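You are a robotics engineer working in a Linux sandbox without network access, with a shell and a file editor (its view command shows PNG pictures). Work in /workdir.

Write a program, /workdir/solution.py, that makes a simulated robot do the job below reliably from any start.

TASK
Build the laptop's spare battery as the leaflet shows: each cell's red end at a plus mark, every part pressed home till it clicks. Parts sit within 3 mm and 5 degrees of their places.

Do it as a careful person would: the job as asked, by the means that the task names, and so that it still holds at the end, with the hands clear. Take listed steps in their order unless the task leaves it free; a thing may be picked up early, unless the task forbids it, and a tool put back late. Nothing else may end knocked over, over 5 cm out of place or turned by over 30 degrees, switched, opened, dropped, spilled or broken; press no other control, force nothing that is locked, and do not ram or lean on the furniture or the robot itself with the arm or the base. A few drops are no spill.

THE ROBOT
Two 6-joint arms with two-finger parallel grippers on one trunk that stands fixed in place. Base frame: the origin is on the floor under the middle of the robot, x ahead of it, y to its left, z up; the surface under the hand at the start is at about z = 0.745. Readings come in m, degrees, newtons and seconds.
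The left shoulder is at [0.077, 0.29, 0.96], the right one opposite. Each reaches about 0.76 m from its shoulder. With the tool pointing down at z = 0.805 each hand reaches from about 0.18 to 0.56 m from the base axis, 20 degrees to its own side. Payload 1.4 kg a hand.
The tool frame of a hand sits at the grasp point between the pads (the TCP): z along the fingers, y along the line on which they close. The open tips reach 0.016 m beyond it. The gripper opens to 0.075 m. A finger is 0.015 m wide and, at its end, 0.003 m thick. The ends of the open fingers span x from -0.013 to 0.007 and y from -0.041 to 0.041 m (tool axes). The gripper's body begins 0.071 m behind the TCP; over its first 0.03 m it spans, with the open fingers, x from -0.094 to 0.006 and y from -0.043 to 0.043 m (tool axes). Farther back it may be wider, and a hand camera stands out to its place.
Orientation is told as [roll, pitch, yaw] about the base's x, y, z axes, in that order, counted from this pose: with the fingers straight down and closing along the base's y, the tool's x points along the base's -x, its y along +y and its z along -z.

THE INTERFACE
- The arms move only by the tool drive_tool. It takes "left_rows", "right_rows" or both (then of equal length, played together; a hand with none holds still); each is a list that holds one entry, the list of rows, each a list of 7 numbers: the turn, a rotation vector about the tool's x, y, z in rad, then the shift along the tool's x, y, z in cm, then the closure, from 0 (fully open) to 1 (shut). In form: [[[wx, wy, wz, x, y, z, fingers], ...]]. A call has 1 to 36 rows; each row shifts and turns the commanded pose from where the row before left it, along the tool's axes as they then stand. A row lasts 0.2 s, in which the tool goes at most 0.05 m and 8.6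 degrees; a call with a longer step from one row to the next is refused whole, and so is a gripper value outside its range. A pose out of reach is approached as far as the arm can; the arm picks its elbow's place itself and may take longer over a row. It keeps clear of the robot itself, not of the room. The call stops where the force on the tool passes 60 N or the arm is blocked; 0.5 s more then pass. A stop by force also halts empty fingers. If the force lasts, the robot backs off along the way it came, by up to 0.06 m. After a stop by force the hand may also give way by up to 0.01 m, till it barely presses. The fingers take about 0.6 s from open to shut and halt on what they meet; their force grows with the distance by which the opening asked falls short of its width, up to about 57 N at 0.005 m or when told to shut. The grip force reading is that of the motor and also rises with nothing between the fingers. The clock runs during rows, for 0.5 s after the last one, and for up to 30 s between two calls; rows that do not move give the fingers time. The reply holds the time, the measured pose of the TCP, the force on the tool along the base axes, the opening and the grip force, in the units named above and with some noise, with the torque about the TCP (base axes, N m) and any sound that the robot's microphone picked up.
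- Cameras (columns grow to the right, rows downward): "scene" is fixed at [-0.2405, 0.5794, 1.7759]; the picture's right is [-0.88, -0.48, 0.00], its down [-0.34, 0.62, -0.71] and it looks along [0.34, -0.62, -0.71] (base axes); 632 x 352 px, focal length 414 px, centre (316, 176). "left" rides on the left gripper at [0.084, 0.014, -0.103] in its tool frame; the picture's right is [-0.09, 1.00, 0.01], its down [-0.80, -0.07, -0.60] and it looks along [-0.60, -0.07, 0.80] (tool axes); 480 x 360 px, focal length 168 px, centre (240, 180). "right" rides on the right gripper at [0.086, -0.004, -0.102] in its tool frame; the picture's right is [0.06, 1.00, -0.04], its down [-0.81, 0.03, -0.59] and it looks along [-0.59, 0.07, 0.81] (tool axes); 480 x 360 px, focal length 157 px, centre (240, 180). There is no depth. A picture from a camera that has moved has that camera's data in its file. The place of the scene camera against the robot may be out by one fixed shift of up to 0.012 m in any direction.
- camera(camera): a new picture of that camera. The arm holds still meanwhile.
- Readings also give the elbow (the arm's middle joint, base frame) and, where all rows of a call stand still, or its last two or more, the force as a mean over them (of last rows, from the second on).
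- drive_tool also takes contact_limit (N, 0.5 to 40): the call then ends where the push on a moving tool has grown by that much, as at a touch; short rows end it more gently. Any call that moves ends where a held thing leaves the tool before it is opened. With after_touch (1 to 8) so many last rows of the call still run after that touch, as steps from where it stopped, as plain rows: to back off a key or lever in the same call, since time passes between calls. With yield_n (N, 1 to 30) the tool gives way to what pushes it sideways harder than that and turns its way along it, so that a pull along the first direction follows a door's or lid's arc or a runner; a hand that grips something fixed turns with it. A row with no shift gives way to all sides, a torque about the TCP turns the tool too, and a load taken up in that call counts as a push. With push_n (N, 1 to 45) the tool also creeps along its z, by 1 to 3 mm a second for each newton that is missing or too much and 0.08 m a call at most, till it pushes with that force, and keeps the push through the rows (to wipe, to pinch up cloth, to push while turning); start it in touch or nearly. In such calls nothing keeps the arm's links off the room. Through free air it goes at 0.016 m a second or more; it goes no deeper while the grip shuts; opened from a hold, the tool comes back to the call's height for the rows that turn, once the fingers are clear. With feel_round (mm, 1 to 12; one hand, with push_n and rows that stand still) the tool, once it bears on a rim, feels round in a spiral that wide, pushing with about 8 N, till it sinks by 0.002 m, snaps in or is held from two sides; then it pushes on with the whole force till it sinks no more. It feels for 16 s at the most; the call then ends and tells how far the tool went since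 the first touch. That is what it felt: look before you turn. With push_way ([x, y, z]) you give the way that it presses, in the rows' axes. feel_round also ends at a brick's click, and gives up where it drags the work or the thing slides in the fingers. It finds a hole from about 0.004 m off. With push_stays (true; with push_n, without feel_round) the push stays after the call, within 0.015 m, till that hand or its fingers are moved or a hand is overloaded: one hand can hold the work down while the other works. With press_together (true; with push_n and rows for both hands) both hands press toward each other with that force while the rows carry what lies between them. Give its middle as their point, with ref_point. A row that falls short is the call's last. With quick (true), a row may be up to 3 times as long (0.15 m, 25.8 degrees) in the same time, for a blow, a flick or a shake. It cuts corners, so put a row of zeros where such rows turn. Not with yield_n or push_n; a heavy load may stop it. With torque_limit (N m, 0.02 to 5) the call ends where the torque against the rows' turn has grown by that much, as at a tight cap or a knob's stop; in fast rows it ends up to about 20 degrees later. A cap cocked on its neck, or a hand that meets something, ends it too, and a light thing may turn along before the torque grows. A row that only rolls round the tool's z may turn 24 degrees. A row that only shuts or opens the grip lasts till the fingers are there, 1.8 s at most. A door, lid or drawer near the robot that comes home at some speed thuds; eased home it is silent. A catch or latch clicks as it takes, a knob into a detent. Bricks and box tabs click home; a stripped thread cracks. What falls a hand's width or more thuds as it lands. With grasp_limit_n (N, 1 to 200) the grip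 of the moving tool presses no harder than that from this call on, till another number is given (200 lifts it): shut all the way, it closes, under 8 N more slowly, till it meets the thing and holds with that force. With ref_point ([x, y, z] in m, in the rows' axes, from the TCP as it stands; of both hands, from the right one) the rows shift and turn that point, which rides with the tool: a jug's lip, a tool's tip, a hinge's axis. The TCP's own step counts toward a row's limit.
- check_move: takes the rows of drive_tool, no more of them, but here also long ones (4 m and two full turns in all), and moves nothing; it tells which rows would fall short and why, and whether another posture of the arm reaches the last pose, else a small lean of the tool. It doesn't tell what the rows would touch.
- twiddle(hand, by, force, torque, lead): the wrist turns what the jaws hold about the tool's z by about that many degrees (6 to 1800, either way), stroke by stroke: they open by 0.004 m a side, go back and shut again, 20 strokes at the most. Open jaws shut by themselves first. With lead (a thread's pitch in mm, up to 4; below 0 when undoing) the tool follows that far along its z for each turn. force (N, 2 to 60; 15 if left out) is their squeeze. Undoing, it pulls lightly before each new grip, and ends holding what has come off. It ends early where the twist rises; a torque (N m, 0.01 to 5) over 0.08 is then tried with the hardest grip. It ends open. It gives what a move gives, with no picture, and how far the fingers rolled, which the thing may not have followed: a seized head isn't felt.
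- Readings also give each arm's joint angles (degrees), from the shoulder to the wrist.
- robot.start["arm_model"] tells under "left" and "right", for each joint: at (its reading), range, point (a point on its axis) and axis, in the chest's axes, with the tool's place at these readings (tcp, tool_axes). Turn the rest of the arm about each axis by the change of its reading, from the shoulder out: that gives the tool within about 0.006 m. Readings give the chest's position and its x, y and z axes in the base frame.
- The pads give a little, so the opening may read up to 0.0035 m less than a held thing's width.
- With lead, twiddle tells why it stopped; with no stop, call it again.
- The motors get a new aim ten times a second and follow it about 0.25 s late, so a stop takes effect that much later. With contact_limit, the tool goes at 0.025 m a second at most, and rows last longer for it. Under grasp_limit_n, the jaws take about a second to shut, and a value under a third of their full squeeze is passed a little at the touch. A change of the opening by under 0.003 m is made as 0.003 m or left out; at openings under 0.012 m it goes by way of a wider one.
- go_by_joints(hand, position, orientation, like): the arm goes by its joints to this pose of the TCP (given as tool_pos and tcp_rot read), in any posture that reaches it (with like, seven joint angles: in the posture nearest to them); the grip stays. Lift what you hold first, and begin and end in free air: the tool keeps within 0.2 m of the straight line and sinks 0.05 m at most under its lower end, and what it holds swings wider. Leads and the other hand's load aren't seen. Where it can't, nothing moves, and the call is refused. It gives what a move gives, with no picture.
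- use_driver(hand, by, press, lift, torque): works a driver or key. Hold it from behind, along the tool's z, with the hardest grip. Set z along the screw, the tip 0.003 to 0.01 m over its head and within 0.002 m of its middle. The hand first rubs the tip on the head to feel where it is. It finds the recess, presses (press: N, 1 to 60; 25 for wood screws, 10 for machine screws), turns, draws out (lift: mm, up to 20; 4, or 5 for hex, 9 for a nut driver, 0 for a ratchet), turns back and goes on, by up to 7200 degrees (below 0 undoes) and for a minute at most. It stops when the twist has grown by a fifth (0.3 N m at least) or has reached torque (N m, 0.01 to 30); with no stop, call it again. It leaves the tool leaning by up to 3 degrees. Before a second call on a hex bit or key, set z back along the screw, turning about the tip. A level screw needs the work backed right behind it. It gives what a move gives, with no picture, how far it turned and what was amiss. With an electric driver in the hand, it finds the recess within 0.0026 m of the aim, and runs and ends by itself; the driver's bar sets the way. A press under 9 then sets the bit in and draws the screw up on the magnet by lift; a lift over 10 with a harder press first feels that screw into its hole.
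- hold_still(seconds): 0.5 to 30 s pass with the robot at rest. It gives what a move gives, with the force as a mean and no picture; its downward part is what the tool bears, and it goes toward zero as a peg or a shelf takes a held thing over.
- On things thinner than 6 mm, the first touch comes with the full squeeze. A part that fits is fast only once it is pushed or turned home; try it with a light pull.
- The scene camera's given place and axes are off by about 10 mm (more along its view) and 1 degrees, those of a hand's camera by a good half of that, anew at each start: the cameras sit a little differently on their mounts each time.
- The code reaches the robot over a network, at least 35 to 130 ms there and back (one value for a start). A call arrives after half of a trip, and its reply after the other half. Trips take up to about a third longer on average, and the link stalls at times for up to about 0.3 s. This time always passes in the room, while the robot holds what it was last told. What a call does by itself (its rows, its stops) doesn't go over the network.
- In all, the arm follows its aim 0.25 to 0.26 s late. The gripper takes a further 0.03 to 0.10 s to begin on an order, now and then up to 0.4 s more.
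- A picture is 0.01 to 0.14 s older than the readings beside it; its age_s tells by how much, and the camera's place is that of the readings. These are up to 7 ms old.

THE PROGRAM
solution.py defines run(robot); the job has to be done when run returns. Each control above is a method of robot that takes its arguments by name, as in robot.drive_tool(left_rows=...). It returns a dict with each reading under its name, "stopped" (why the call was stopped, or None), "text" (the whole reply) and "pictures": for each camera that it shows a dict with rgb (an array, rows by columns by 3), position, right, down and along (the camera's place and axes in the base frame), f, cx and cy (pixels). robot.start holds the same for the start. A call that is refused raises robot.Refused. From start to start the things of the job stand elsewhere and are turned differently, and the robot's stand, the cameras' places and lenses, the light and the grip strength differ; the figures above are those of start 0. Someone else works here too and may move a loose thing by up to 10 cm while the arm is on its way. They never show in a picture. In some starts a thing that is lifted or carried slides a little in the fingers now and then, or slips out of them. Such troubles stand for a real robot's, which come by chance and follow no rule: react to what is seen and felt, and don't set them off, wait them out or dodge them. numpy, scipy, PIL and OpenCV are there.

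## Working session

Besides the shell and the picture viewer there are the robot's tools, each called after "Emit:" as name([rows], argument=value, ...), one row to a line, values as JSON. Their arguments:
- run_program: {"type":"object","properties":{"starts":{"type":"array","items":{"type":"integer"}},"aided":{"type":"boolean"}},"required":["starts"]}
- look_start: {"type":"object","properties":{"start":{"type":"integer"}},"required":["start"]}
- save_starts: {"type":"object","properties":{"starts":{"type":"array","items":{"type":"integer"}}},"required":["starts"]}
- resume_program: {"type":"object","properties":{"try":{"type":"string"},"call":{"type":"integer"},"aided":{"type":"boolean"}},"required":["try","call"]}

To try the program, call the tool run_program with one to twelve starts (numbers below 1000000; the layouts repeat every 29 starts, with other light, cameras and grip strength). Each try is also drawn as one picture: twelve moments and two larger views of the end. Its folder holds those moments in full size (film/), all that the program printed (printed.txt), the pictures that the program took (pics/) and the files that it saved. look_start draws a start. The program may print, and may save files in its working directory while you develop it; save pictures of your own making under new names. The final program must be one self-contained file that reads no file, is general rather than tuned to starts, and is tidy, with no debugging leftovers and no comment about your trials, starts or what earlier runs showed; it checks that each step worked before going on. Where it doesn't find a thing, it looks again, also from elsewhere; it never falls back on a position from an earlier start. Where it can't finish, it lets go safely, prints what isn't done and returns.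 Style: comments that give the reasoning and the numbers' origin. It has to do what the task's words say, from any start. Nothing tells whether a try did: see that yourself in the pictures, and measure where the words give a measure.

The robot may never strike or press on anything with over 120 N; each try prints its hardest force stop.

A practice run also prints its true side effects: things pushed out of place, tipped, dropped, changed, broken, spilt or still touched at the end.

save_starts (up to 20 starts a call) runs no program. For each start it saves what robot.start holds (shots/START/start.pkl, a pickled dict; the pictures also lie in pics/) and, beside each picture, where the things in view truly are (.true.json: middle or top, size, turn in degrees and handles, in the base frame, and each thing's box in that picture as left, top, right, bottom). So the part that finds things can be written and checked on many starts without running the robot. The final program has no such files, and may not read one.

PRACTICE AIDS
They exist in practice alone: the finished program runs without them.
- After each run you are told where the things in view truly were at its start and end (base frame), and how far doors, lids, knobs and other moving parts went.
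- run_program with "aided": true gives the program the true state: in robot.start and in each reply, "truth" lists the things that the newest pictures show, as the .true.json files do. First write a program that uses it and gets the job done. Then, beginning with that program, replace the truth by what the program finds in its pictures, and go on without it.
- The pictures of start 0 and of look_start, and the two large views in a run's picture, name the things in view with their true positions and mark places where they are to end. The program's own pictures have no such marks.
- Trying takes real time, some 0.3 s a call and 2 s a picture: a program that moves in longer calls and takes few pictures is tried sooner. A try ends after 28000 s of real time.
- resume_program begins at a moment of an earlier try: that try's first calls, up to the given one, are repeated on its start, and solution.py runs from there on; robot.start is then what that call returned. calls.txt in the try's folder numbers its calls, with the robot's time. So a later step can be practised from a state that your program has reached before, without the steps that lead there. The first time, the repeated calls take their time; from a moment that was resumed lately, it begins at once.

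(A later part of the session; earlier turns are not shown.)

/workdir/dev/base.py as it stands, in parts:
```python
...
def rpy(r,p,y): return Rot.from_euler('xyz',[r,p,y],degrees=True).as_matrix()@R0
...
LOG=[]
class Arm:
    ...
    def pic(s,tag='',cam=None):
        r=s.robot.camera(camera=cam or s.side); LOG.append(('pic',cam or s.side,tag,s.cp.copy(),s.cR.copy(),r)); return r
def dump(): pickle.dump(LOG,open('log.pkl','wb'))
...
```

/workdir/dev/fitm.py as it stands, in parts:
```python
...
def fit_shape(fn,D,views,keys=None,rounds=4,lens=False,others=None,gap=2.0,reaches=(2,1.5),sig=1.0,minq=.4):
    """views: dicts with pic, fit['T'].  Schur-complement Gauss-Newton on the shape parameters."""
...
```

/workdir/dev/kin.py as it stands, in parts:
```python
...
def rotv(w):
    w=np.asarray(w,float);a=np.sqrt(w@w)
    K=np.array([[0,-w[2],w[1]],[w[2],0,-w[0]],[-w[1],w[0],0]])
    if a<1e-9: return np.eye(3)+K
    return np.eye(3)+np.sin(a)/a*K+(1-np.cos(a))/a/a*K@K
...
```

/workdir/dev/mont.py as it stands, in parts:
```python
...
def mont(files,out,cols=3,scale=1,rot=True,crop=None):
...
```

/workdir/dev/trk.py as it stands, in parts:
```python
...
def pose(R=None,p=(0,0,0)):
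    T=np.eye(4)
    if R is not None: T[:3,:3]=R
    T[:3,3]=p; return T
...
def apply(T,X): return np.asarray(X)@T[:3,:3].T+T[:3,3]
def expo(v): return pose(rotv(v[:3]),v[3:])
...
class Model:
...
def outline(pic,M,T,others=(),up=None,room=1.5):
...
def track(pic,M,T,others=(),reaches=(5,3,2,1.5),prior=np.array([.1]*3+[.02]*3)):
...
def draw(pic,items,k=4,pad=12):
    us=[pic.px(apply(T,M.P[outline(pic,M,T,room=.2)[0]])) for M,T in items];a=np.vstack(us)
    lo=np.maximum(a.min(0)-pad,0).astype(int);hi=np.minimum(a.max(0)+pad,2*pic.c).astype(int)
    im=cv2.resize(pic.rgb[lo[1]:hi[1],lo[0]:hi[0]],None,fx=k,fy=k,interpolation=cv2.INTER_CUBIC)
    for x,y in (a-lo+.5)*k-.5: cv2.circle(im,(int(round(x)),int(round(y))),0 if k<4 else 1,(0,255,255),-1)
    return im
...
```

View /workdir/start0/pics/000_scene.png

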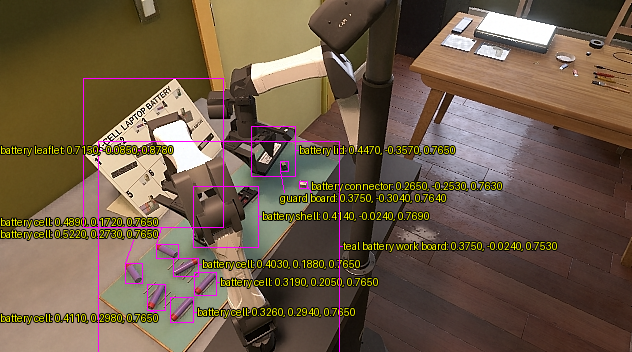

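View /workdir/v/a.png

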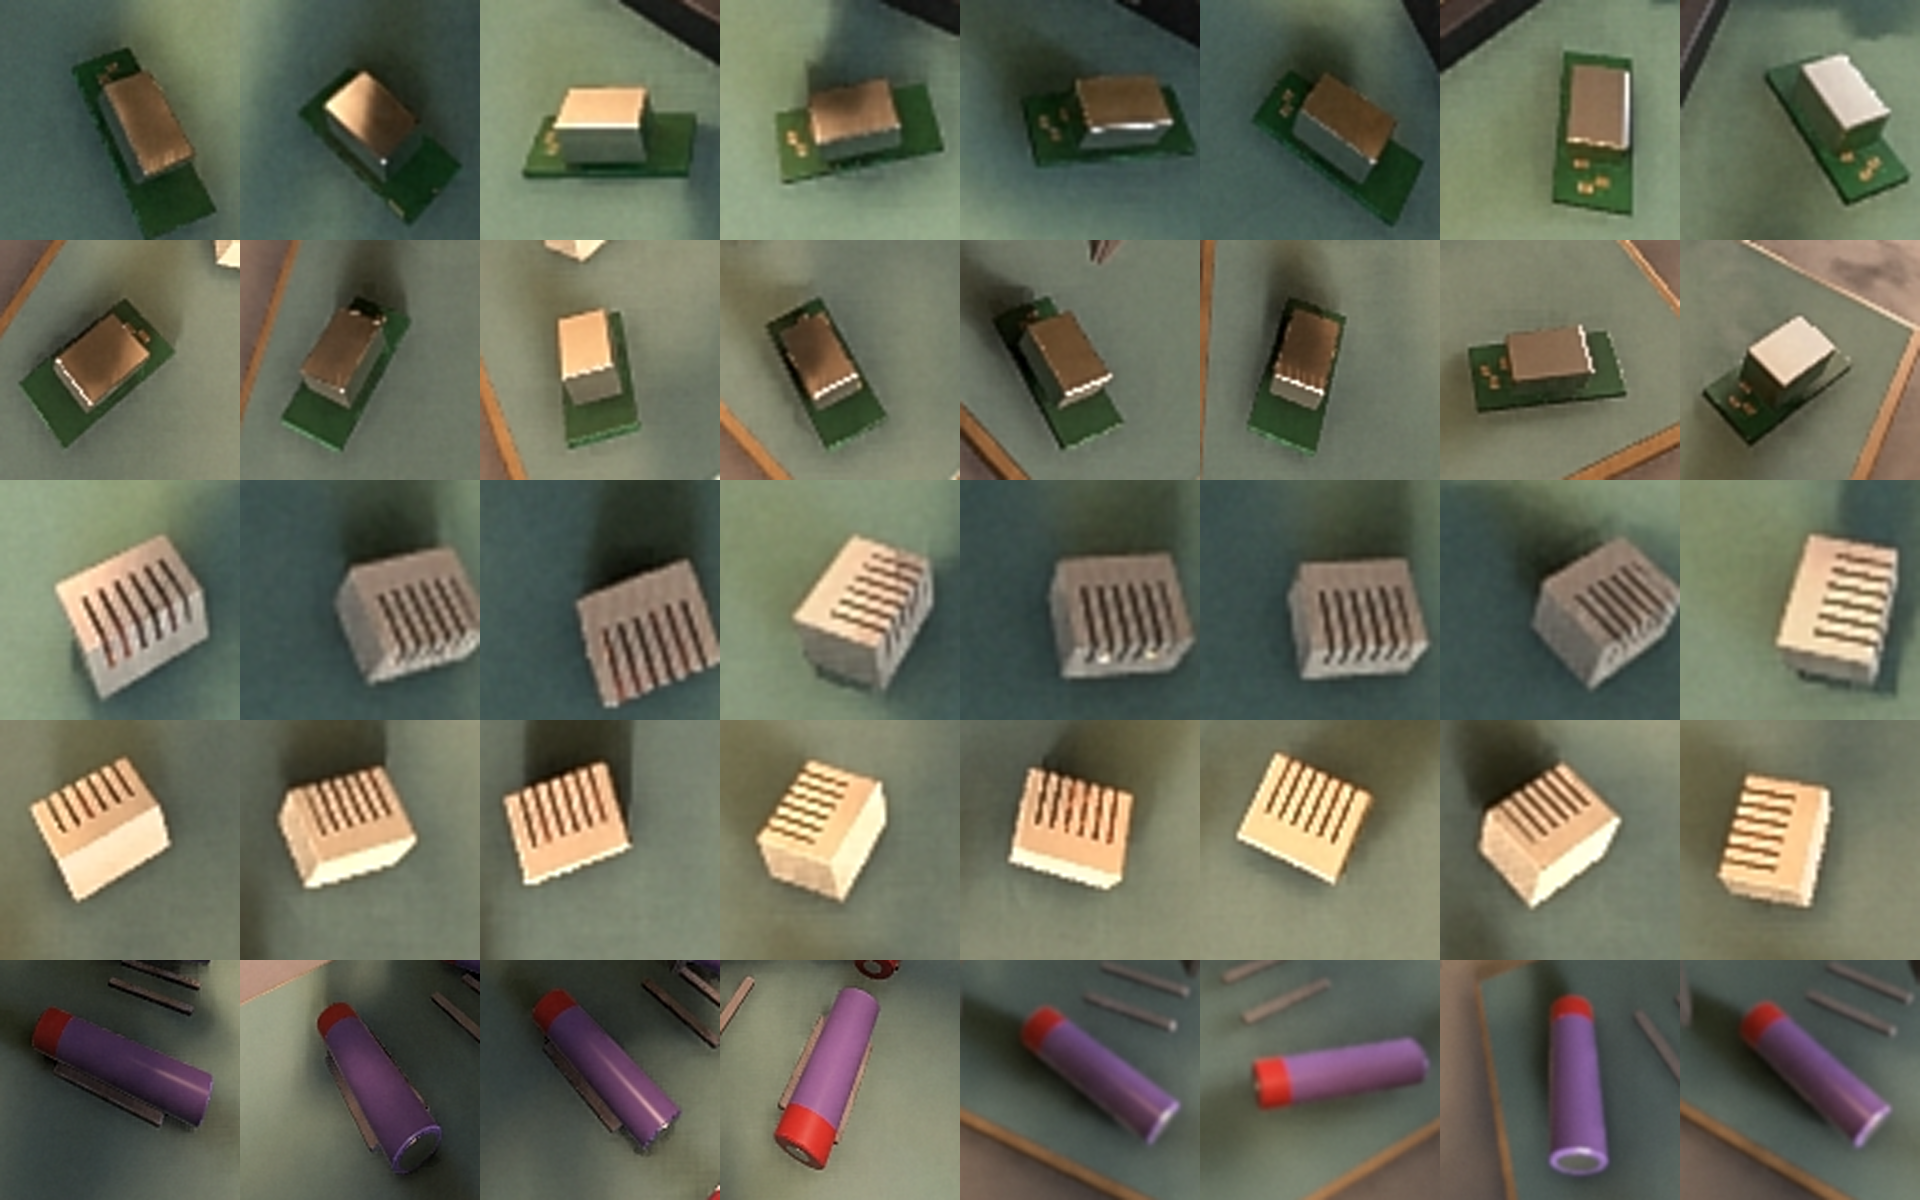

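```bash
cd /workdir && cat dev/t8.py dev/t4.py && python3 - <<'E'
import pickle
from dev.mont import mont
ims=[]
for s in (0,3):
    L=pickle.load(open(f'runs/006_start{s}/log.pkl','rb'))
    if s==0:
        for t in L[0][5]['truth']: print(t)
    P=[e for e in L if e[0]=='pic' and e[2]=='battery lid']
    ims+=[e[5]['pictures'][e[1]]['rgb'] for e in P[:6]]
mont(ims,'v/a.png',3,1.3,rot=False,crop=(0,0,480,240))
E
```

```text
from dev.base import *
from dev.kin import *
np.set_printoptions(suppress=True,linewidth=200,precision=2)
for s in (0,3):
    L=[l for l in pickle.load(open(f'runs/006_start{s}/log.pkl','rb')) if l[0]=='go' and l[1]=='right']
    pos=lambda l:np.array(l[5]['right_tool_pos'])
    for t in('rep','repslow'): print(t,*[((pos(l)-l[3])*1e3).round(1) for l in L if l[2]==t])
    for j in range(6):
        o=[]
        for a,l in zip(L,L[1:]):
            if l[2]!=f'j{j}':continue
            p,R,P,A=fk('right',qof(l[5],'right'),True);v=np.cross(A[j],p-P[j]);o.append(np.degrees((pos(l)-pos(a))@v/(v@v)))
        print(j,np.array(o))
    for l in [l for l in L if l[2]=='press'][3::2]+[l for l in L if l[2] in('free','touch','after','push')]:
        q=qof(l[5],'right');p,R,P,A=fk('right',q,True);F=np.array(l[5]['right_contact_force']);tau=np.cross(A,p-P)@F+A@l[5]['right_moment']
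        print(l[2],l[3][2].round(3),(pos(l)*1e3).round(1),F,np.degrees(q-ik('right',l[3],l[4])).round(1),tau.round(1))
import pickle,time,sys,os
from dev.trk import *
from dev.kin import *
from dev.base import rpy
from dev.mont import mont
if os.path.exists('dev/sh.pkl'): SH.update(pickle.load(open('dev/sh.pkl','rb')))
M=Model(shell_solids(SH));print(len(M.P))
def coarse(pic,T):
    best=None
    gx=cv2.Sobel(cv2.GaussianBlur(pic.im,(0,0),1.3),-1,1,0)/8;gy=cv2.Sobel(cv2.GaussianBlur(pic.im,(0,0),1.3),-1,0,1)/8
    i,step,dens,mats=outline(pic,M,T);i=i[::3];step=step[::3]
    rng=np.random.default_rng(0);sig=np.array([.04]*3+[.004]*3)
    for it in range(4):
        v=rng.normal(size=(1500 if it==0 else 400,6))*sig;v[0]=0
        R=Rot.from_rotvec(v[:,:3]).as_matrix();X=apply(T,M.P[i]);u0=pic.px(X);d=pic.px(X+M.D[i]@T[:3,:3].T*1e-4)-u0;d/=np.linalg.norm(d,axis=1,keepdims=True)
        u=pic.px(X@R.transpose(0,2,1)+v[:,None,3:])
        g=((pic.at(u,gx)*-d[:,1,None]+pic.at(u,gy)*d[:,0,None])*step).sum(-1)
        k=np.clip(g,-15,15).mean(1).argmax();T=expo(v[k])@T;sig=sig*[.4,.4,.6,.7,.7,.8]
    return T
out=[];ims=[]
for s in (0,6,3,7):
    L=pickle.load(open(f'runs/004_start{s}/log.pkl','rb'))
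    t=[t for t in L[0][5]['truth'] if t['name']=='battery shell'][0];sc=t['size'][0]/.248
    W=pose(rotv([0,0,np.radians(t['yaw'])]),[*t['centre'][:2],t['centre'][2]-.0087*sc])
    for a,l in zip(L,L[1:]):
        if l[0]=='go': prev=a
        if l[0]!='pic' or l[2]!='cal': continue
        pic=Pic(l[5]['pictures'][l[1]]);T=inv(pic.told)@W;T[:3,3]/=sc
        f=track(pic,M,coarse(pic,T))
        k=L.index(a) if 0 else [j for j,x in enumerate(L) if x is a][0]
        pr=[x for x in L[:k] if x[0]!='pic'][-1]
        out.append(dict(start=s,side=l[1],pic=pic,fit=f,r=a[5],prev=pr[5],W=W,sc=sc))
        if len(out)%40==3: ims.append(draw(pic,[(M,f['T'])],3))
    print(s,np.round([o['fit']['good'] for o in out if o['start']==s],2))
for o in out: o['pic'].im=None
pickle.dump(out,open('dev/cal.pkl','wb'));mont(ims,'v/a.png',3,1,rot=False)
{'name': 'battery cell', 'centre': [0.326, 0.294, 0.765], 'size': [0.067, 0.019, 0.019], 'yaw': 86.0, 'tilt': 0, 'foot_top_z': [0.756, 0.775]}
{'name': 'battery cell', 'centre': [0.411, 0.298, 0.765], 'size': [0.067, 0.019, 0.019], 'yaw': 105.0, 'tilt': 0, 'foot_top_z': [0.756, 0.775]}
{'name': 'battery cell', 'centre': [0.522, 0.273, 0.765], 'size': [0.067, 0.019, 0.019], 'yaw': -19.0, 'tilt': 0, 'foot_top_z': [0.756, 0.775]}
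{'name': 'battery cell', 'centre': [0.319, 0.205, 0.765], 'size': [0.067, 0.019, 0.019], 'yaw': 86.0, 'tilt': 0, 'foot_top_z': [0.756, 0.775]}
{'name': 'battery cell', 'centre': [0.403, 0.188, 0.765], 'size': [0.067, 0.019, 0.019], 'yaw': -115.0, 'tilt': 0, 'foot_top_z': [0.756, 0.775]}
{'name': 'battery cell', 'centre': [0.489, 0.172, 0.765], 'size': [0.067, 0.019, 0.019], 'yaw': 0.0, 'tilt': 0, 'foot_top_z': [0.756, 0.775]}
{'name': 'guard board', 'centre': [0.375, -0.304, 0.764], 'size': [0.018, 0.041, 0.015], 'yaw': 49.0, 'tilt': 0, 'foot_top_z': [0.756, 0.771]}
{'name': 'battery connector', 'centre': [0.265, -0.253, 0.763], 'size': [0.015, 0.023, 0.018], 'yaw': 106.0, 'tilt': 90, 'foot_top_z': [0.756, 0.771]}
{'name': 'battery lid', 'centre': [0.447, -0.357, 0.765], 'size': [0.26, 0.057, 0.019], 'yaw': -84.0, 'tilt': 0, 'foot_top_z': [0.756, 0.775]}
{'name': 'battery shell', 'centre': [0.414, -0.024, 0.769], 'size': [0.255, 0.051, 0.018], 'yaw': -94.0, 'tilt': 0, 'foot_top_z': [0.76, 0.778]}
{'name': 'teal battery work board', 'centre': [0.375, -0.024, 0.753], 'size': [0.815, 0.311, 0.014], 'yaw': -94.0, 'tilt': 0, 'foot_top_z': [0.745, 0.76]}
{'name': 'battery leaflet', 'centre': [0.715, -0.085, 0.878], 'size': [0.42, 0.193, 0.265], 'yaw': -85.0, 'tilt': 0, 'foot_top_z': [0.745, 1.011]}
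```

View /workdir/v/a.png

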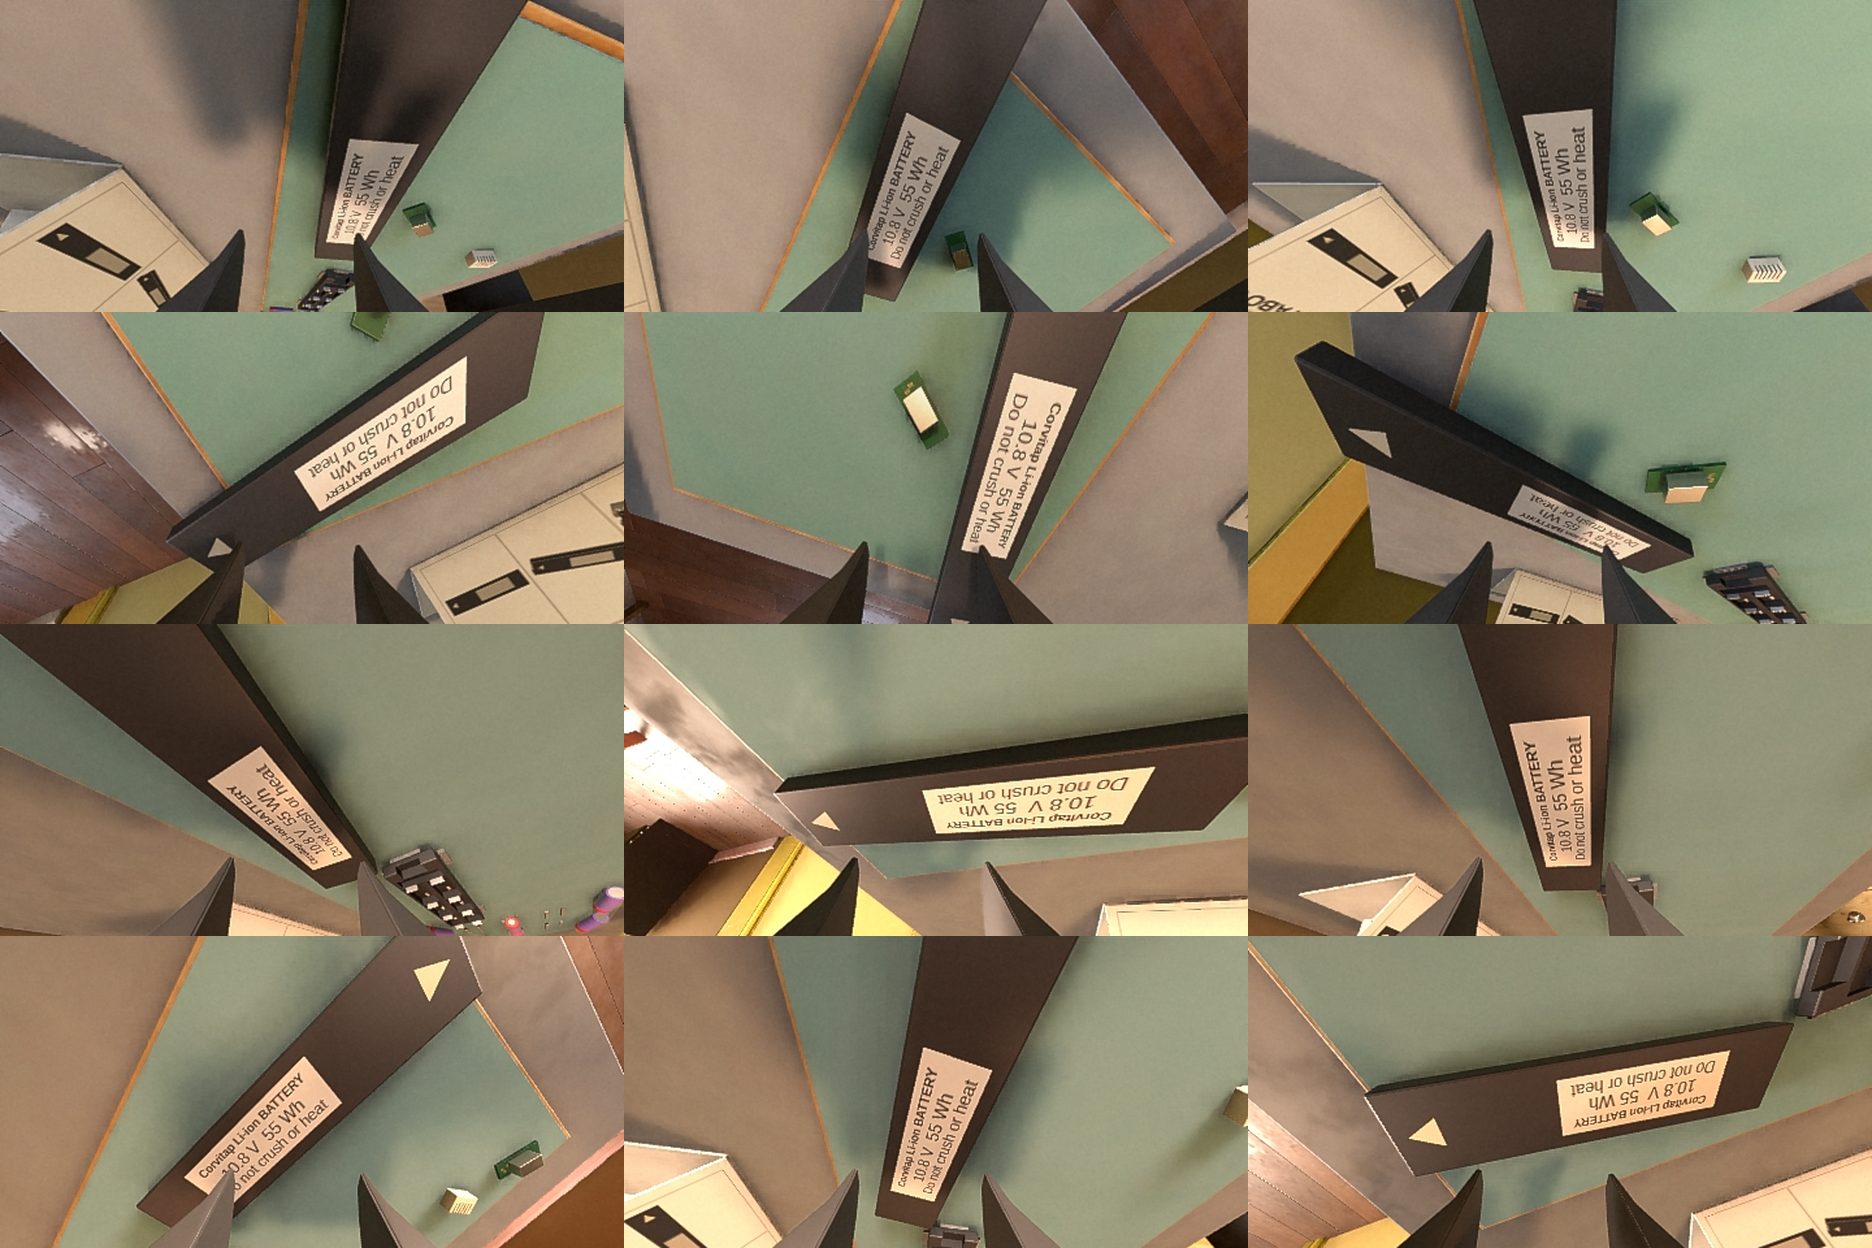

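```bash
cd /workdir && cat > dev/e6.py <<'E'
def run(robot):
    try: main(robot)
    finally: dump()
def main(robot):
    LOG.append(('start','','',None,None,robot.start))
    L=Arm(robot,'left');R=Arm(robot,'right')
    T=robot.start['truth']
    def go(A,*a,**k):
        r=A.go(*a,**k)
        ex=[l for l in r['text'].split('\n') if not l.startswith(('left_','right_','time','chest'))]
        if ex or r['stopped']: print('   ',k.get('tag'),ex,r['stopped'])
        return r
    def thing(A,name,near,tag=''):
        r=A.pic(tag);c=[t for t in r['truth'] if t['name']==name]
        return min(c,key=lambda t:np.linalg.norm(np.array(t['centre'])-near))
    go(R,[0.3,-0.42,1.0],rpy(0,0,0))
    sh=[t for t in T if t['name']=='battery shell'][0];sc=sh['size'][0]/.248
    Rs=rotv([0,0,np.radians(sh['yaw'])])
    for near,k,off in (((.403,.188,.765),2,(0,0)),((.489,.172,.765),1,(.002,0)),((.522,.273,.765),0,(0,.002))):
        t=min([t for t in T if t['name']=='battery cell'],key=lambda t:np.linalg.norm(np.array(t['centre'])-near))
        c=np.array(t['centre']);Q=rpy(0,0,t['yaw'])
        go(L,c+[0,0,.07],Q,g=.45)
        go(L,c+[0,0,.025],Q);L.pic('pre')
        go(L,c+[0,0,-.015],Q,n=14,contact_limit=4,tag='table');z0=L.p[2];L.cp=L.p.copy()
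        go(L,L.cp+[0,0,.015]);go(L,L.cp+[0,0,z0+.005-L.p[2]],n=4);print('z',z0,L.p[2])
        go(L,L.cp,g=1,still=3,grasp_limit_n=25,tag='grip');print('w',L.w)
        go(L,L.cp+[0,0,.05])
        goal=np.array(sh['centre'])+Rs@np.array([-122.63+69.19*(k+.5),12.57,11.5-8.75])*sc*1e-3+Rs@[*off,0]
        go(L,goal+[0,0,.05],rpy(0,0,sh['yaw']))
        for i in range(4):
            t=thing(L,'battery cell',L.p,'hover');e=goal+[0,0,.02]-t['centre'];dy=(sh['yaw']-t['yaw']+180)%360-180
            print('err',(e*1e3).round(1),dy,t['tilt'])
            if i<3: go(L,L.cp+e+[0,0,.01],rotv([0,0,np.radians(dy)])@L.cR);go(L,L.cp-[0,0,.01],n=3)
        for i in range(10):
            r=go(L,L.cp-[0,0,.003],tag='down');t=min([t for t in r['truth'] if t['name']=='battery cell'],key=lambda t:np.linalg.norm(np.array(t['centre'])-goal))
            print(i,(L.p*1e3).round(1),L.F,((t['centre']-goal)*1e3).round(1),t['yaw'],t['tilt'])
        L.pic('in')
        go(L,L.cp+[0,0,.006],g=1-.023/.075,still=2,tag='open')
        go(L,L.cp+[0,0,.04]);t=thing(L,'battery cell',goal,'released');print('rel',((t['centre']-goal)*1e3).round(1),t['yaw'],t['tilt'])
        go(L,L.cp,g=.9,still=3)
        for i in range(14):
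            r=go(L,L.cp-[0,0,.008],n=2,tag='press');t=min([t for t in r['truth'] if t['name']=='battery cell'],key=lambda t:np.linalg.norm(np.array(t['centre'])-goal))
            print(i,(L.p*1e3).round(1),L.F,((t['centre']-goal)*1e3).round(1),t['yaw'],t['tilt'])
            if 'click' in r['text']: break
        go(L,[*L.cp[:2],goal[2]+.07]);t=thing(L,'battery cell',goal,'pressed');print('end',((t['centre']-goal)*1e3).round(1),t['yaw'],t['tilt'])
E
cat dev/base.py dev/kin.py dev/e6.py > solution.py
```

```text
(no output)
```

Emit:
run_program(starts=[0], aided=true)

```text
start 0: the program ran to its end; ended at 141 s after 151 calls; force stops 2, the hardest at 91 N; side effects: bp board is still touched; picture: runs/007_start0/film.png
truly, at the start (base frame, m): battery cell middle [0.326, 0.294, 0.765], turned 86.0 degrees; battery cell middle [0.411, 0.298, 0.765], turned 105.0 degrees; battery cell middle [0.522, 0.273, 0.765], turned -19.0 degrees; battery cell middle [0.319, 0.205, 0.765], turned 86.0 degrees; battery cell middle [0.403, 0.188, 0.765], turned -115.0 degrees; battery cell middle [0.489, 0.172, 0.765], turned 0.0 degrees; guard board middle [0.375, -0.304, 0.764], turned 49.0 degrees; battery connector middle [0.265, -0.253, 0.763], turned 106.0 degrees; battery lid middle [0.447, -0.357, 0.765], turned -84.0 degrees; battery shell middle [0.414, -0.024, 0.769], turned -94.0 degrees; teal battery work board middle [0.375, -0.024, 0.753], turned -94.0 degrees; battery leaflet middle [0.715, -0.085, 0.878], turned -85.0 degrees
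truly, at the end (base frame, m): battery cell middle [0.326, 0.294, 0.765], turned 86.0 degrees; battery cell middle [0.41, 0.298, 0.765], turned 105.0 degrees; battery cell middle [0.523, 0.274, 0.765], turned -19.0 degrees; battery cell middle [0.319, 0.205, 0.765], turned 86.0 degrees; battery cell middle [0.404, 0.187, 0.765], turned -114.0 degrees; battery cell middle [0.489, 0.174, 0.765], turned 0.0 degrees; guard board middle [0.375, -0.304, 0.764], turned 49.0 degrees; battery connector middle [0.265, -0.253, 0.763], turned 36.0 degrees; battery lid middle [0.447, -0.357, 0.765], turned -84.0 degrees; battery shell middle [0.408, -0.017, 0.769], turned -95.0 degrees; teal battery work board middle [0.376, -0.024, 0.753], turned -94.0 degrees; battery leaflet middle [0.715, -0.085, 0.878], turned -85.0 degrees
llow a turn about the tool's z of: [0.0, -30.0]", 'stops so far: 2, the hardest at 91 N'] None
2 [479.3  54.4 776.4] [ 2.2 -1.9 -0.8] [ 53.8 107.7  -6.8] 0.0 9
    press ["left joints allow a turn about the tool's z of: [0.0, -30.0]", 'stops so far: 2, the hardest at 91 N'] None
3 [478.1  53.8 772.5] [-3.2  1.1  2.6] [ 53.8 107.7  -6.8] 0.0 9
    press ["left joints allow a turn about the tool's z of: [0.0, -30.0]", 'stops so far: 2, the hardest at 91 N'] None
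4 [479.2  55.7 772.8] [ 2.5 -3.9  3.8] [ 53.8 107.7  -6.8] 0.0 9
    press ["left joints allow a turn about the tool's z of: [0.0, -40.0]", 'stops so far: 2, the hardest at 91 N'] None
5 [479.7  55.7 772.2] [ 2.3 -4.6  5.6] [ 53.8 107.7  -6.8] 0.0 9
    press ["left joints allow a turn about the tool's z of: [0.0, -40.0]", 'stops so far: 2, the hardest at 91 N'] None
6 [480.   55.8 771.4] [ 0.9 -2.8  9.3] [ 53.8 107.7  -6.8] 0.0 9
    press ["left joints allow a turn about the tool's z of: [0.0, -40.0]", 'stops so far: 2, the hardest at 91 N'] None
7 [479.8  55.7 770.4] [-1.2 -3.3 10.3] [ 53.8 107.7  -6.8] 0.0 9
    press ["left joints allow a turn about the tool's z of: [0.0, -50.0]", 'stops so far: 2, the hardest at 91 N'] None
8 [479.5  55.9 770.1] [-2.9 -1.3 11.1] [ 53.8 107.7  -6.8] 0.0 9
    press ['left hand out of reach, approached as far as the arm can: row 2 (row 2: joint 6 at its end (1 is at the shoulder); short by 0.005 m and 1.0 degrees)', "left joints allow a turn about the tool's z of: [0.0, -40.0]", 'stops so far: 2, the hardest at 91 N'] None
9 [479.7  55.8 769.9] [-1.5 -2.5 13.9] [ 53.8 107.7  -6.8] 0.0 9
    press ["left joints allow a turn about the tool's z of: [0.0, -50.0]", 'stops so far: 2, the hardest at 91 N'] None
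10 [479.8  55.9 769.2] [-2.4 -3.7 15.3] [ 53.8 107.7  -6.8] 0.0 9
    press ["left joints allow a turn about the tool's z of: [0.0, -50.0]", 'stops so far: 2, the hardest at 91 N'] None
11 [479.8  55.7 768.3] [-4.3 -1.4 17.4] [ 53.8 107.7  -6.8] 0.0 9
    press ["left joints allow a turn about the tool's z of: [0.0, -50.0]", 'stops so far: 2, the hardest at 91 N'] None
12 [479.4  55.4 768. ] [-2.9 -5.4 19.4] [ 53.8 107.7  -6.8] 0.0 9
    press ["left joints allow a turn about the tool's z of: [0.0, -50.0]", 'stops so far: 2, the hardest at 91 N'] None
13 [479.5  55.9 767.5] [-5.1 -4.2 23.3] [ 53.8 108.7  -6.8] 0.0 9
    None ["left joints allow a turn about the tool's z of: [0.0, -50.0]", 'stops so far: 2, the hardest at 91 N'] None
end [ 53.8 108.7  -6.8] 0.0 9
```

```bash
cd /workdir && grep -v "allow a turn" runs/007_start0/printed.txt | head -30; head -16 runs/007_start0/log.txt | cut -c1-260; head -20 runs/007_start0/printed.txt | cut -c1-300
```

```text
z 0.7771 0.7871
w 0.0
err [ -65.7 -249.5   26.8] -94.0 9
err [ -65.7 -249.5   26.8] -94.0 9
err [ -65.7 -249.5   26.8] -94.0 9
err [ -65.7 -249.5   26.8] -94.0 9
0 [448.3  86.1 812.8] [-1.6  0.9  0.7] [ 65.7 249.5  -6.8] 0.0 9
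1 [448.6  86.  810.3] [-1.   0.8 -0.1] [ 65.7 249.5  -6.8] 0.0 9
2 [449.4  86.3 807.7] [ 1.3 -0.9  0.5] [ 65.7 249.5  -6.8] 0.0 9
3 [449.2  86.5 804. ] [-2.3  1.9  0.5] [ 65.7 249.5  -6.8] 0.0 9
4 [449.8  86.2 800.5] [-1.7  0.9 -0.1] [ 65.7 249.5  -6.8] 0.0 9
5 [449.8  85.8 798.5] [ 0.7 -0.1 -0.7] [ 65.7 249.5  -6.8] 0.0 9
6 [449.8  86.  794.9] [-0.2  0.   0.3] [ 65.7 249.5  -6.8] 0.0 9
7 [449.8  85.5 790.8] [-0.2 -0.3  0.4] [ 65.7 249.5  -6.8] 0.0 9
8 [450.2  85.4 789.5] [ 0.1 -0.6  0.3] [ 65.7 249.5  -6.8] 0.0 9
9 [450.3  85.3 789.1] [-0.5 -0.5  1.8] [ 65.7 249.5  -6.8] 0.0 9
rel [ 65.7 249.5  -6.8] 0.0 9
0 [449.7  86.5 822.2] [ 0.8 -0.7  0.9] [ 65.7 249.5  -6.8] 0.0 9
1 [449.5  84.  816.3] [-2.   2.5 -0.9] [ 65.7 249.5  -6.8] 0.0 9
2 [450.2  83.4 808.5] [ 1.  -0.6  1.4] [ 65.7 249.5  -6.8] 0.0 9
3 [450.3  85.2 799.7] [-0.6 -0.8  0.1] [ 65.7 249.5  -6.8] 0.0 9
4 [450.3  85.5 791.6] [ 0.6 -0.2  0. ] [ 65.7 249.5  -6.8] 0.0 9
5 [452.2  85.  787.5] [0.1 0.6 1.9] [ 65.7 249.5  -6.8] 0.0 9
6 [455.8  83.1 784.3] [ 0.9 -0.5  3.2] [ 65.7 249.5  -6.8] 0.0 9
7 [457.1  84.3 782.4] [ 0.  -0.3  5.6] [ 65.7 249.5  -6.8] 0.0 9
8 [457.   83.5 781.8] [-1.1  0.9  8.5] [ 65.7 249.5  -6.8] 0.0 9
9 [457.3  83.4 780.8] [-4.6  1.1 14.4] [ 65.7 249.5  -6.8] 0.0 9
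10 [457.5  83.7 780.4] [-3.9  1.6 16. ] [ 65.7 249.5  -6.8] 0.0 9
11 [457.6  83.2 779.5] [-5.9  1.3 21.1] [ 65.7 249.5  -6.8] 0.0 9
12 [457.9  83.4 778.6] [-7.4  1.5 22.9] [ 65.7 249.5  -6.8] 0.0 9
right  t 2.2 cmd [ 0.3  -0.42  1.  ] [0. 0. 0.] err [-0.5  1.4 -0.6] [-0.5  0.  -0.3] F [-1.2  0.9 -1. ] w 0.0751 None []
left  t 5.9 cmd [0.403 0.188 0.835] [   0.    0. -115.] err [0.4 0.7 0.7] [ 0.2 -0.1  0.1] F [ 1.7 -1.6  0. ] w 0.041 None []
left  t 6.8 cmd [0.403 0.188 0.79 ] [   0.    0. -115.] err [ 0.8 -0.1  3.4] [-0.1 -0.4 -0. ] F [-0.1  1.   2.1] w 0.041 None []
left table t 9.1 cmd [0.403 0.188 0.75 ] [   0.    0. -115.] err [ 0.9 -0.5 27.1] [ 0.  -0.1 -0. ] F [-0.4  0.1  0.1] w 0.041 stopped in row 8 (left hand): the force on the tool changed by as much as was asked; the commanded pose now lies on the row's line, as
left  t 9.9 cmd [0.4039 0.1875 0.7921] [   0.    0. -115.] err [-2.9  2.4 -4.7] [0.3 0.3 0.1] F [ 0.9 -0.5 -1. ] w 0.041 None []
left  t 11.3 cmd [0.4039 0.1875 0.7868] [   0.    0. -115.] err [-1.5  1.2  0.3] [0.1 0.  0.1] F [-0.3  0.6  1.2] w 0.041 None []
left grip t 14.3 cmd [0.4039 0.1875 0.7868] [   0.    0. -115.] err [ 2.4 -0.6  3.6] [-0.1 -0.9 -0.1] F [ 0.6 -0.4  0.5] w 0.0 None []
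left  t 15.3 cmd [0.4039 0.1875 0.8368] [   0.    0. -115.] err [-1.9  2.  -2.2] [ 0.3 -0.   0. ] F [ 0.5 -0.1 -0.8] w 0.0 None []
left  t 17.3 cmd [ 0.4233 -0.0765  0.8218] [  0.   0. -94.] err [ 1.7 22.4 -1.5] [-1.7 -1.9 -2.4] F [-0.3  0.1 -0.1] w 0.0 None []
left  t 18.4 cmd [ 0.3576 -0.3261  0.8587] [  0.   0. 172.] err [ 65.4 268.5 -37.9] [-3.  -0.1 89.9] F [-1.1  0.2  0.2] w 0.0 None []
left  t 19.6 cmd [ 0.3576 -0.3261  0.8487] [  0.   0. 172.] err [ 58.7 276.6 -37.6] [ 0.1 -0.3 89.8] F [-1.8  1.6  0.4] w 0.0 None []
left  t 20.5 cmd [ 0.2918 -0.5756  0.8855] [ 0.  0. 78.] err [128.5 524.5 -73.3] [   1.    -0.5 -177.4] F [ 2.1 -3.1 -1.6] w 0.0 None []
left  t 21.7 cmd [ 0.2918 -0.5756  0.8755] [ 0.  0. 78.] err [126.2 525.2 -76.9] [   0.2    0.4 -177.5] F [ 1.  -1.  -0.3] w 0.0 None []
left  t 23.7 cmd [ 0.2261 -0.8252  0.9123] [  0.   0. -16.] err [220.8 912.8 -90.9] [   0.3    0.  -135.2] F [-1.3  1.4 -0.8] w 0.0 None []
left  t 24.9 cmd [ 0.2261 -0.8252  0.9023] [  0.   0. -16.] err [223.1 911.3 -84.6] [   0.9   -0.9 -135.2] F [-0.8  0.6  0.4] w 0.0 None []
left down t 25.7 cmd [ 0.2261 -0.8252  0.8993] [  0.   0. -16.] err [222.2 911.3 -86.5] [   0.7   -0.7 -135.3] F [-1.6  0.9  0.7] w 0.0 None []
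    None ["right joints allow a turn about the tool's z of: [150.0, -100.0]"] None
    None ["left joints allow a turn about the tool's z of: [20.0, -220.0]"] None
    None ["left joints allow a turn about the tool's z of: [20.0, -220.0]"] None
    table ["left joints allow a turn about the tool's z of: [20.0, -220.0]", "stopped in row 8 (left hand): the force on the tool changed by as much as was asked; the commanded pose now lies on the row's line, as far along as the tool got"] stopped in row 8 (left hand): the force on the tool changed
    None ["left joints allow a turn about the tool's z of: [20.0, -220.0]"] None
    None ["left joints allow a turn about the tool's z of: [20.0, -220.0]"] None
z 0.7771 0.7871
    grip ["left joints allow a turn about the tool's z of: [20.0, -220.0]"] None
w 0.0
    None ["left joints allow a turn about the tool's z of: [20.0, -220.0]"] None
    None ['left hand out of reach, approached as far as the arm can: row 7 (row 7: joint 4 at its end (1 is at the shoulder); short by 0.03 m and 2.0 degrees)', "left joints allow a turn about the tool's z of: [70.0, 0.0]"] None
err [ -65.7 -249.5   26.8] -94.0 9
    None ['left hand out of reach, approached as far as the arm can: row 1 (row 1: joint 4 at its end (1 is at the shoulder); short by 0.016 m and 6.0 degrees)', "left joints allow a turn about the tool's z of: [60.0, 0.0]"] None
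    None ["left joints allow a turn about the tool's z of: [60.0, 0.0]"] None
err [ -65.7 -249.5   26.8] -94.0 9
    None ['left hand out of reach, approached as far as the arm can: row 1 (row 1: joint 4 at its end (1 is at the shoulder); short by 0.019 m and 6.0 degrees)', "left joints allow a turn about the tool's z of: [0.0, 0.0]"] None
    None ["left joints allow a turn about the tool's z of: [60.0, 0.0]"] None
err [ -65.7 -249.5   26.8] -94.0 9
    None ['left hand out of reach, approached as far as the arm can: row 7 (row 7: joint 6 at its end (1 is at the shoulder); short by 0.009 m and 3.0 degrees)', "left joints allow a turn about the tool's z of: [0.0, -240.0]"] None
    None ["left joints allow a turn about the tool's z of: [0.0, -240.0]"] None
```

View /workdir/runs/007_start0/film.png

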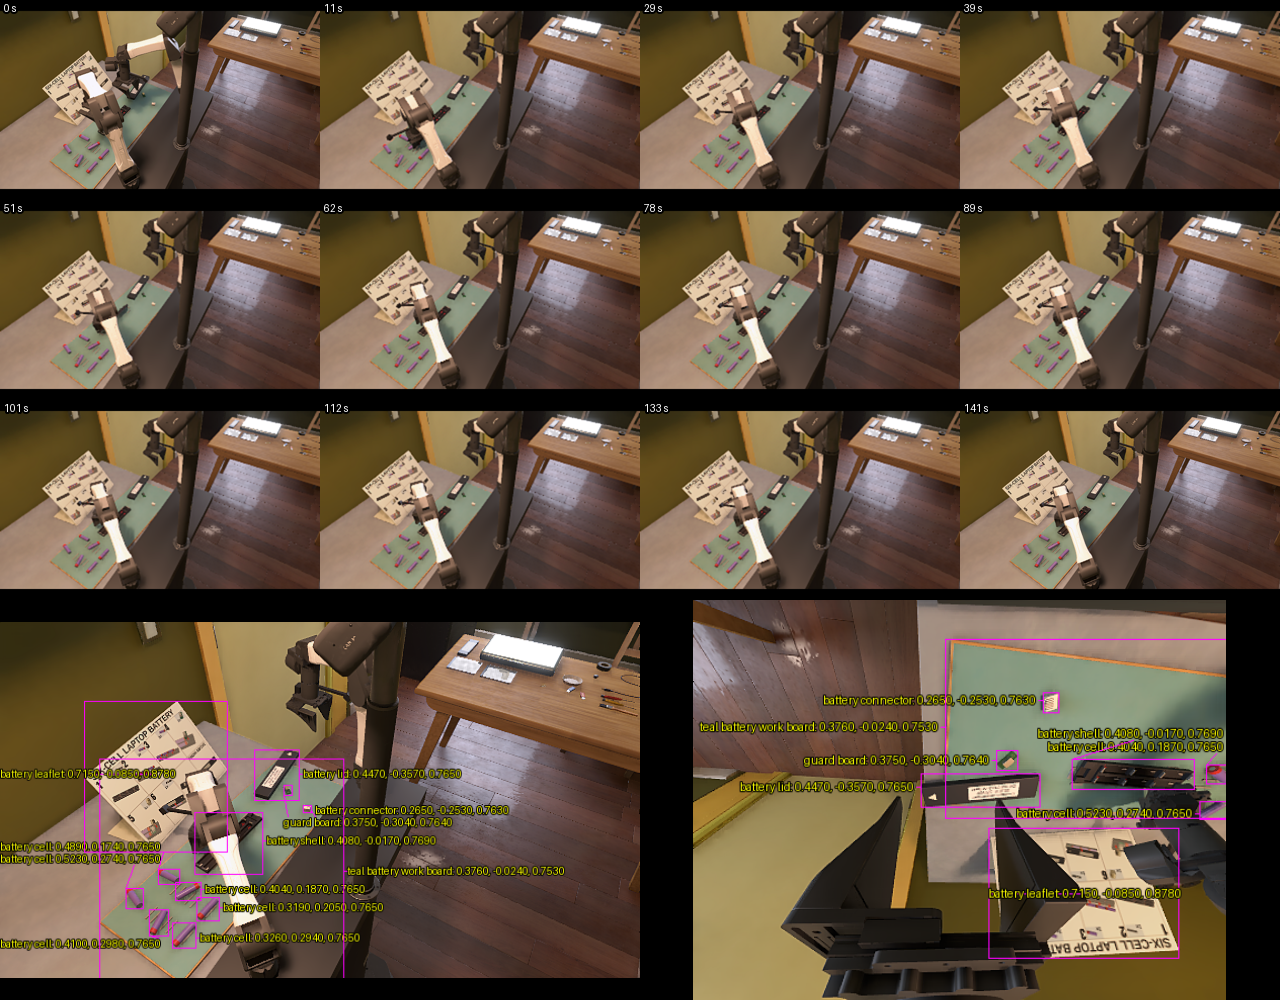

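```bash
cd /workdir && cat > dev/t9.py <<'E'
import os;os.environ['OPENBLAS_NUM_THREADS']='1'
import pickle,sys
from dev.fitm import *
from dev.kin import *
from dev.mont import mont
def lid(d):
    d=type('d',(),d)
    return [box((-126.75,126.75),(-d.W,d.W),(0,d.H),'black'),box((d.l0,d.l1),(-d.lw,d.lw),(d.H-1,d.H+.1),'white'),
      (np.array([[x,y,z] for x,y in((d.a0,d.aw),(d.a0,-d.aw),(d.a1,0)) for z in(d.H-1,d.H+.1)]),'white')]
def cyl(x0,x1,r,m,n=24):
    a=np.arange(n)*2*np.pi/n
    return (np.array([[x,r*np.cos(t),r*np.sin(t)] for x in(x0,x1) for t in a]),m)
def cell(d):
    d=type('d',(),d)
    return [cyl(-32.5,d.c,d.r,'purple'),cyl(d.c,32.5,d.r2,'red')]
def guard(d):
    d=type('d',(),d)
    return [box((-d.w,d.w),(-20,20),(0,d.t),'green'),box((-d.cx,d.cx),(d.cy0,d.cy1),(d.H-1,d.H),'white'),box((-d.cx,d.cx),(d.cy0,d.cy1),(d.t,d.H-1),'green')]
def conn(d):
    d=type('d',(),d)
    return [box((-d.x,d.x),(-11,11),(-d.z,d.z),'white')]
def coarse(pic,M,T,spread):
    gx=cv2.Sobel(cv2.GaussianBlur(pic.im,(0,0),1.3),-1,1,0)/8;gy=cv2.Sobel(cv2.GaussianBlur(pic.im,(0,0),1.3),-1,0,1)/8
    i,step,dens,mats=outline(pic,M,T);i=i[::2];step=step[::2]
    if len(i)<5: return T
    rng=np.random.default_rng(0);sig=np.array([.04]*3+[.004]*3)*spread
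    for it in range(4):
        v=rng.normal(size=(4000 if it==0 else 400,6))*sig;v[0]=0
        R=Rot.from_rotvec(v[:,:3]).as_matrix();X=apply(T,M.P[i]);u0=pic.px(X);d=pic.px(X+M.D[i]@T[:3,:3].T*1e-4)-u0;d/=np.linalg.norm(d,axis=1,keepdims=True)
        u=pic.px(X@R.transpose(0,2,1)+v[:,None,3:])
        g=((pic.at(u,gx)*-d[:,1,None]+pic.at(u,gy)*d[:,0,None])*step).sum(-1)
        k=np.clip(g,-15,15).mean(1).argmax();T=expo(v[k])@T;sig=sig*[.4,.4,.6,.7,.7,.8]
    return T
ims=[]
for name,fn,D,zo in (('battery lid',lid,dict(W=27.65,H=18.5,l0=-100,l1=15,lw=19,a0=100,a1=115,aw=8),9.25),('battery cell',cell,dict(c=23,r=9.1,r2=9.1),0),('guard board',guard,dict(w=9,t=1.8,cx=6,cy0=-11,cy1=11,H=15),7.5)):
    vs=[];M=Model(fn(D),2 if 'lid' in name else 1)
    for s in (0,3):
        L=pickle.load(open(f'runs/006_start{s}/log.pkl','rb'))
        TT={t['name']:t for t in L[0][5]['truth'][::-1]};t=TT[name];sc=TT['battery shell']['size'][0]/.248
        W=pose(rotv([0,0,np.radians(t['yaw'])]),np.array(t['centre'])-[0,0,zo*1e-3*sc])
        for l in L:
            if l[0]=='pic' and l[2]==name:
                pic=Pic(l[5]['pictures'][l[1]]);T=inv(pic.told)@W;T[:3,3]/=sc
                f=track(pic,M,coarse(pic,M,T,1),reaches=(9,7,5,3,2))
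                if f: vs.append(dict(pic=pic,fit=f,prior=np.array([.04]*3+[.02]*3)))
    print(name,np.round([v['fit']['good'] for v in vs],2))
    if 'lid' in name: fit_shape(fn,D,vs,rounds=4,reaches=(7,5),minq=.2,sig=3)
    fit_shape(fn,D,vs,rounds=6,reaches=(3,2),gap=2 if 'lid' in name else 1)
    M=Model(fn(D),2 if 'lid' in name else 1)
    for v in vs[::4]: im=draw(v['pic'],[(M,v['fit']['T'])],6);ims.append(cv2.resize(im,None,fx=320/max(im.shape),fy=320/max(im.shape),interpolation=cv2.INTER_AREA))
mont(ims,'v/a.png',6,1,rot=False)
E
python3 -m dev.t9
```

```text
battery lid [0.81 0.85 0.71 0.75 0.81 0.68 0.83 0.89 0.89 0.79 0.8  0.75 0.88 0.77
 0.84 0.71 0.8  0.85 0.85 0.77 0.86 0.9  0.76 0.81]
0 0.816 3.64
1 0.858 2.32
2 0.871 1.43
3 0.884 0.56
{'W': 27.36, 'H': 17.67, 'l0': -88.87, 'l1': 18.91, 'lw': 18.26, 'a0': 99.85, 'a1': 118.55, 'aw': 9.3}
0 0.885 1.37
1 0.892 1.52
2 0.906 1.47
3 0.926 0.55
4 0.934 0.07
5 0.934 0.03
{'W': 27.65, 'H': 17.08, 'l0': -86.0, 'l1': 25.79, 'lw': 18.47, 'a0': 99.26, 'a1': 118.37, 'aw': 9.41}
battery cell [0.95 0.65 0.86 0.91 0.81 0.87 0.91 0.93 0.81 0.7  0.82 0.94 0.69 0.79
 0.53 0.66 0.75 0.6  0.88 0.74 0.49 0.61 0.62 0.69]
0 0.76 0.42
1 0.773 0.17
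2 0.781 0.02
3 0.783 0.01
4 0.785 0.01
5 0.782 0.01
{'c': 22.1, 'r': 9.01, 'r2': 8.73}
guard board [0.54 0.4  0.69 0.72 0.7  0.68 0.86 0.62 0.8  0.66 0.68 0.89 0.89 0.59
 0.54 0.91 0.65 0.87 0.61 0.69 0.6  0.57 0.74 0.53]
0 0.679 0.26
1 0.702 0.1
2 0.711 0.15
3 0.708 0.14
4 0.706 0.13
5 0.705 0.13
{'w': 9.19, 't': 0.93, 'cx': 6.57, 'cy0': -11.07, 'cy1': 10.72, 'H': 14.01}
```

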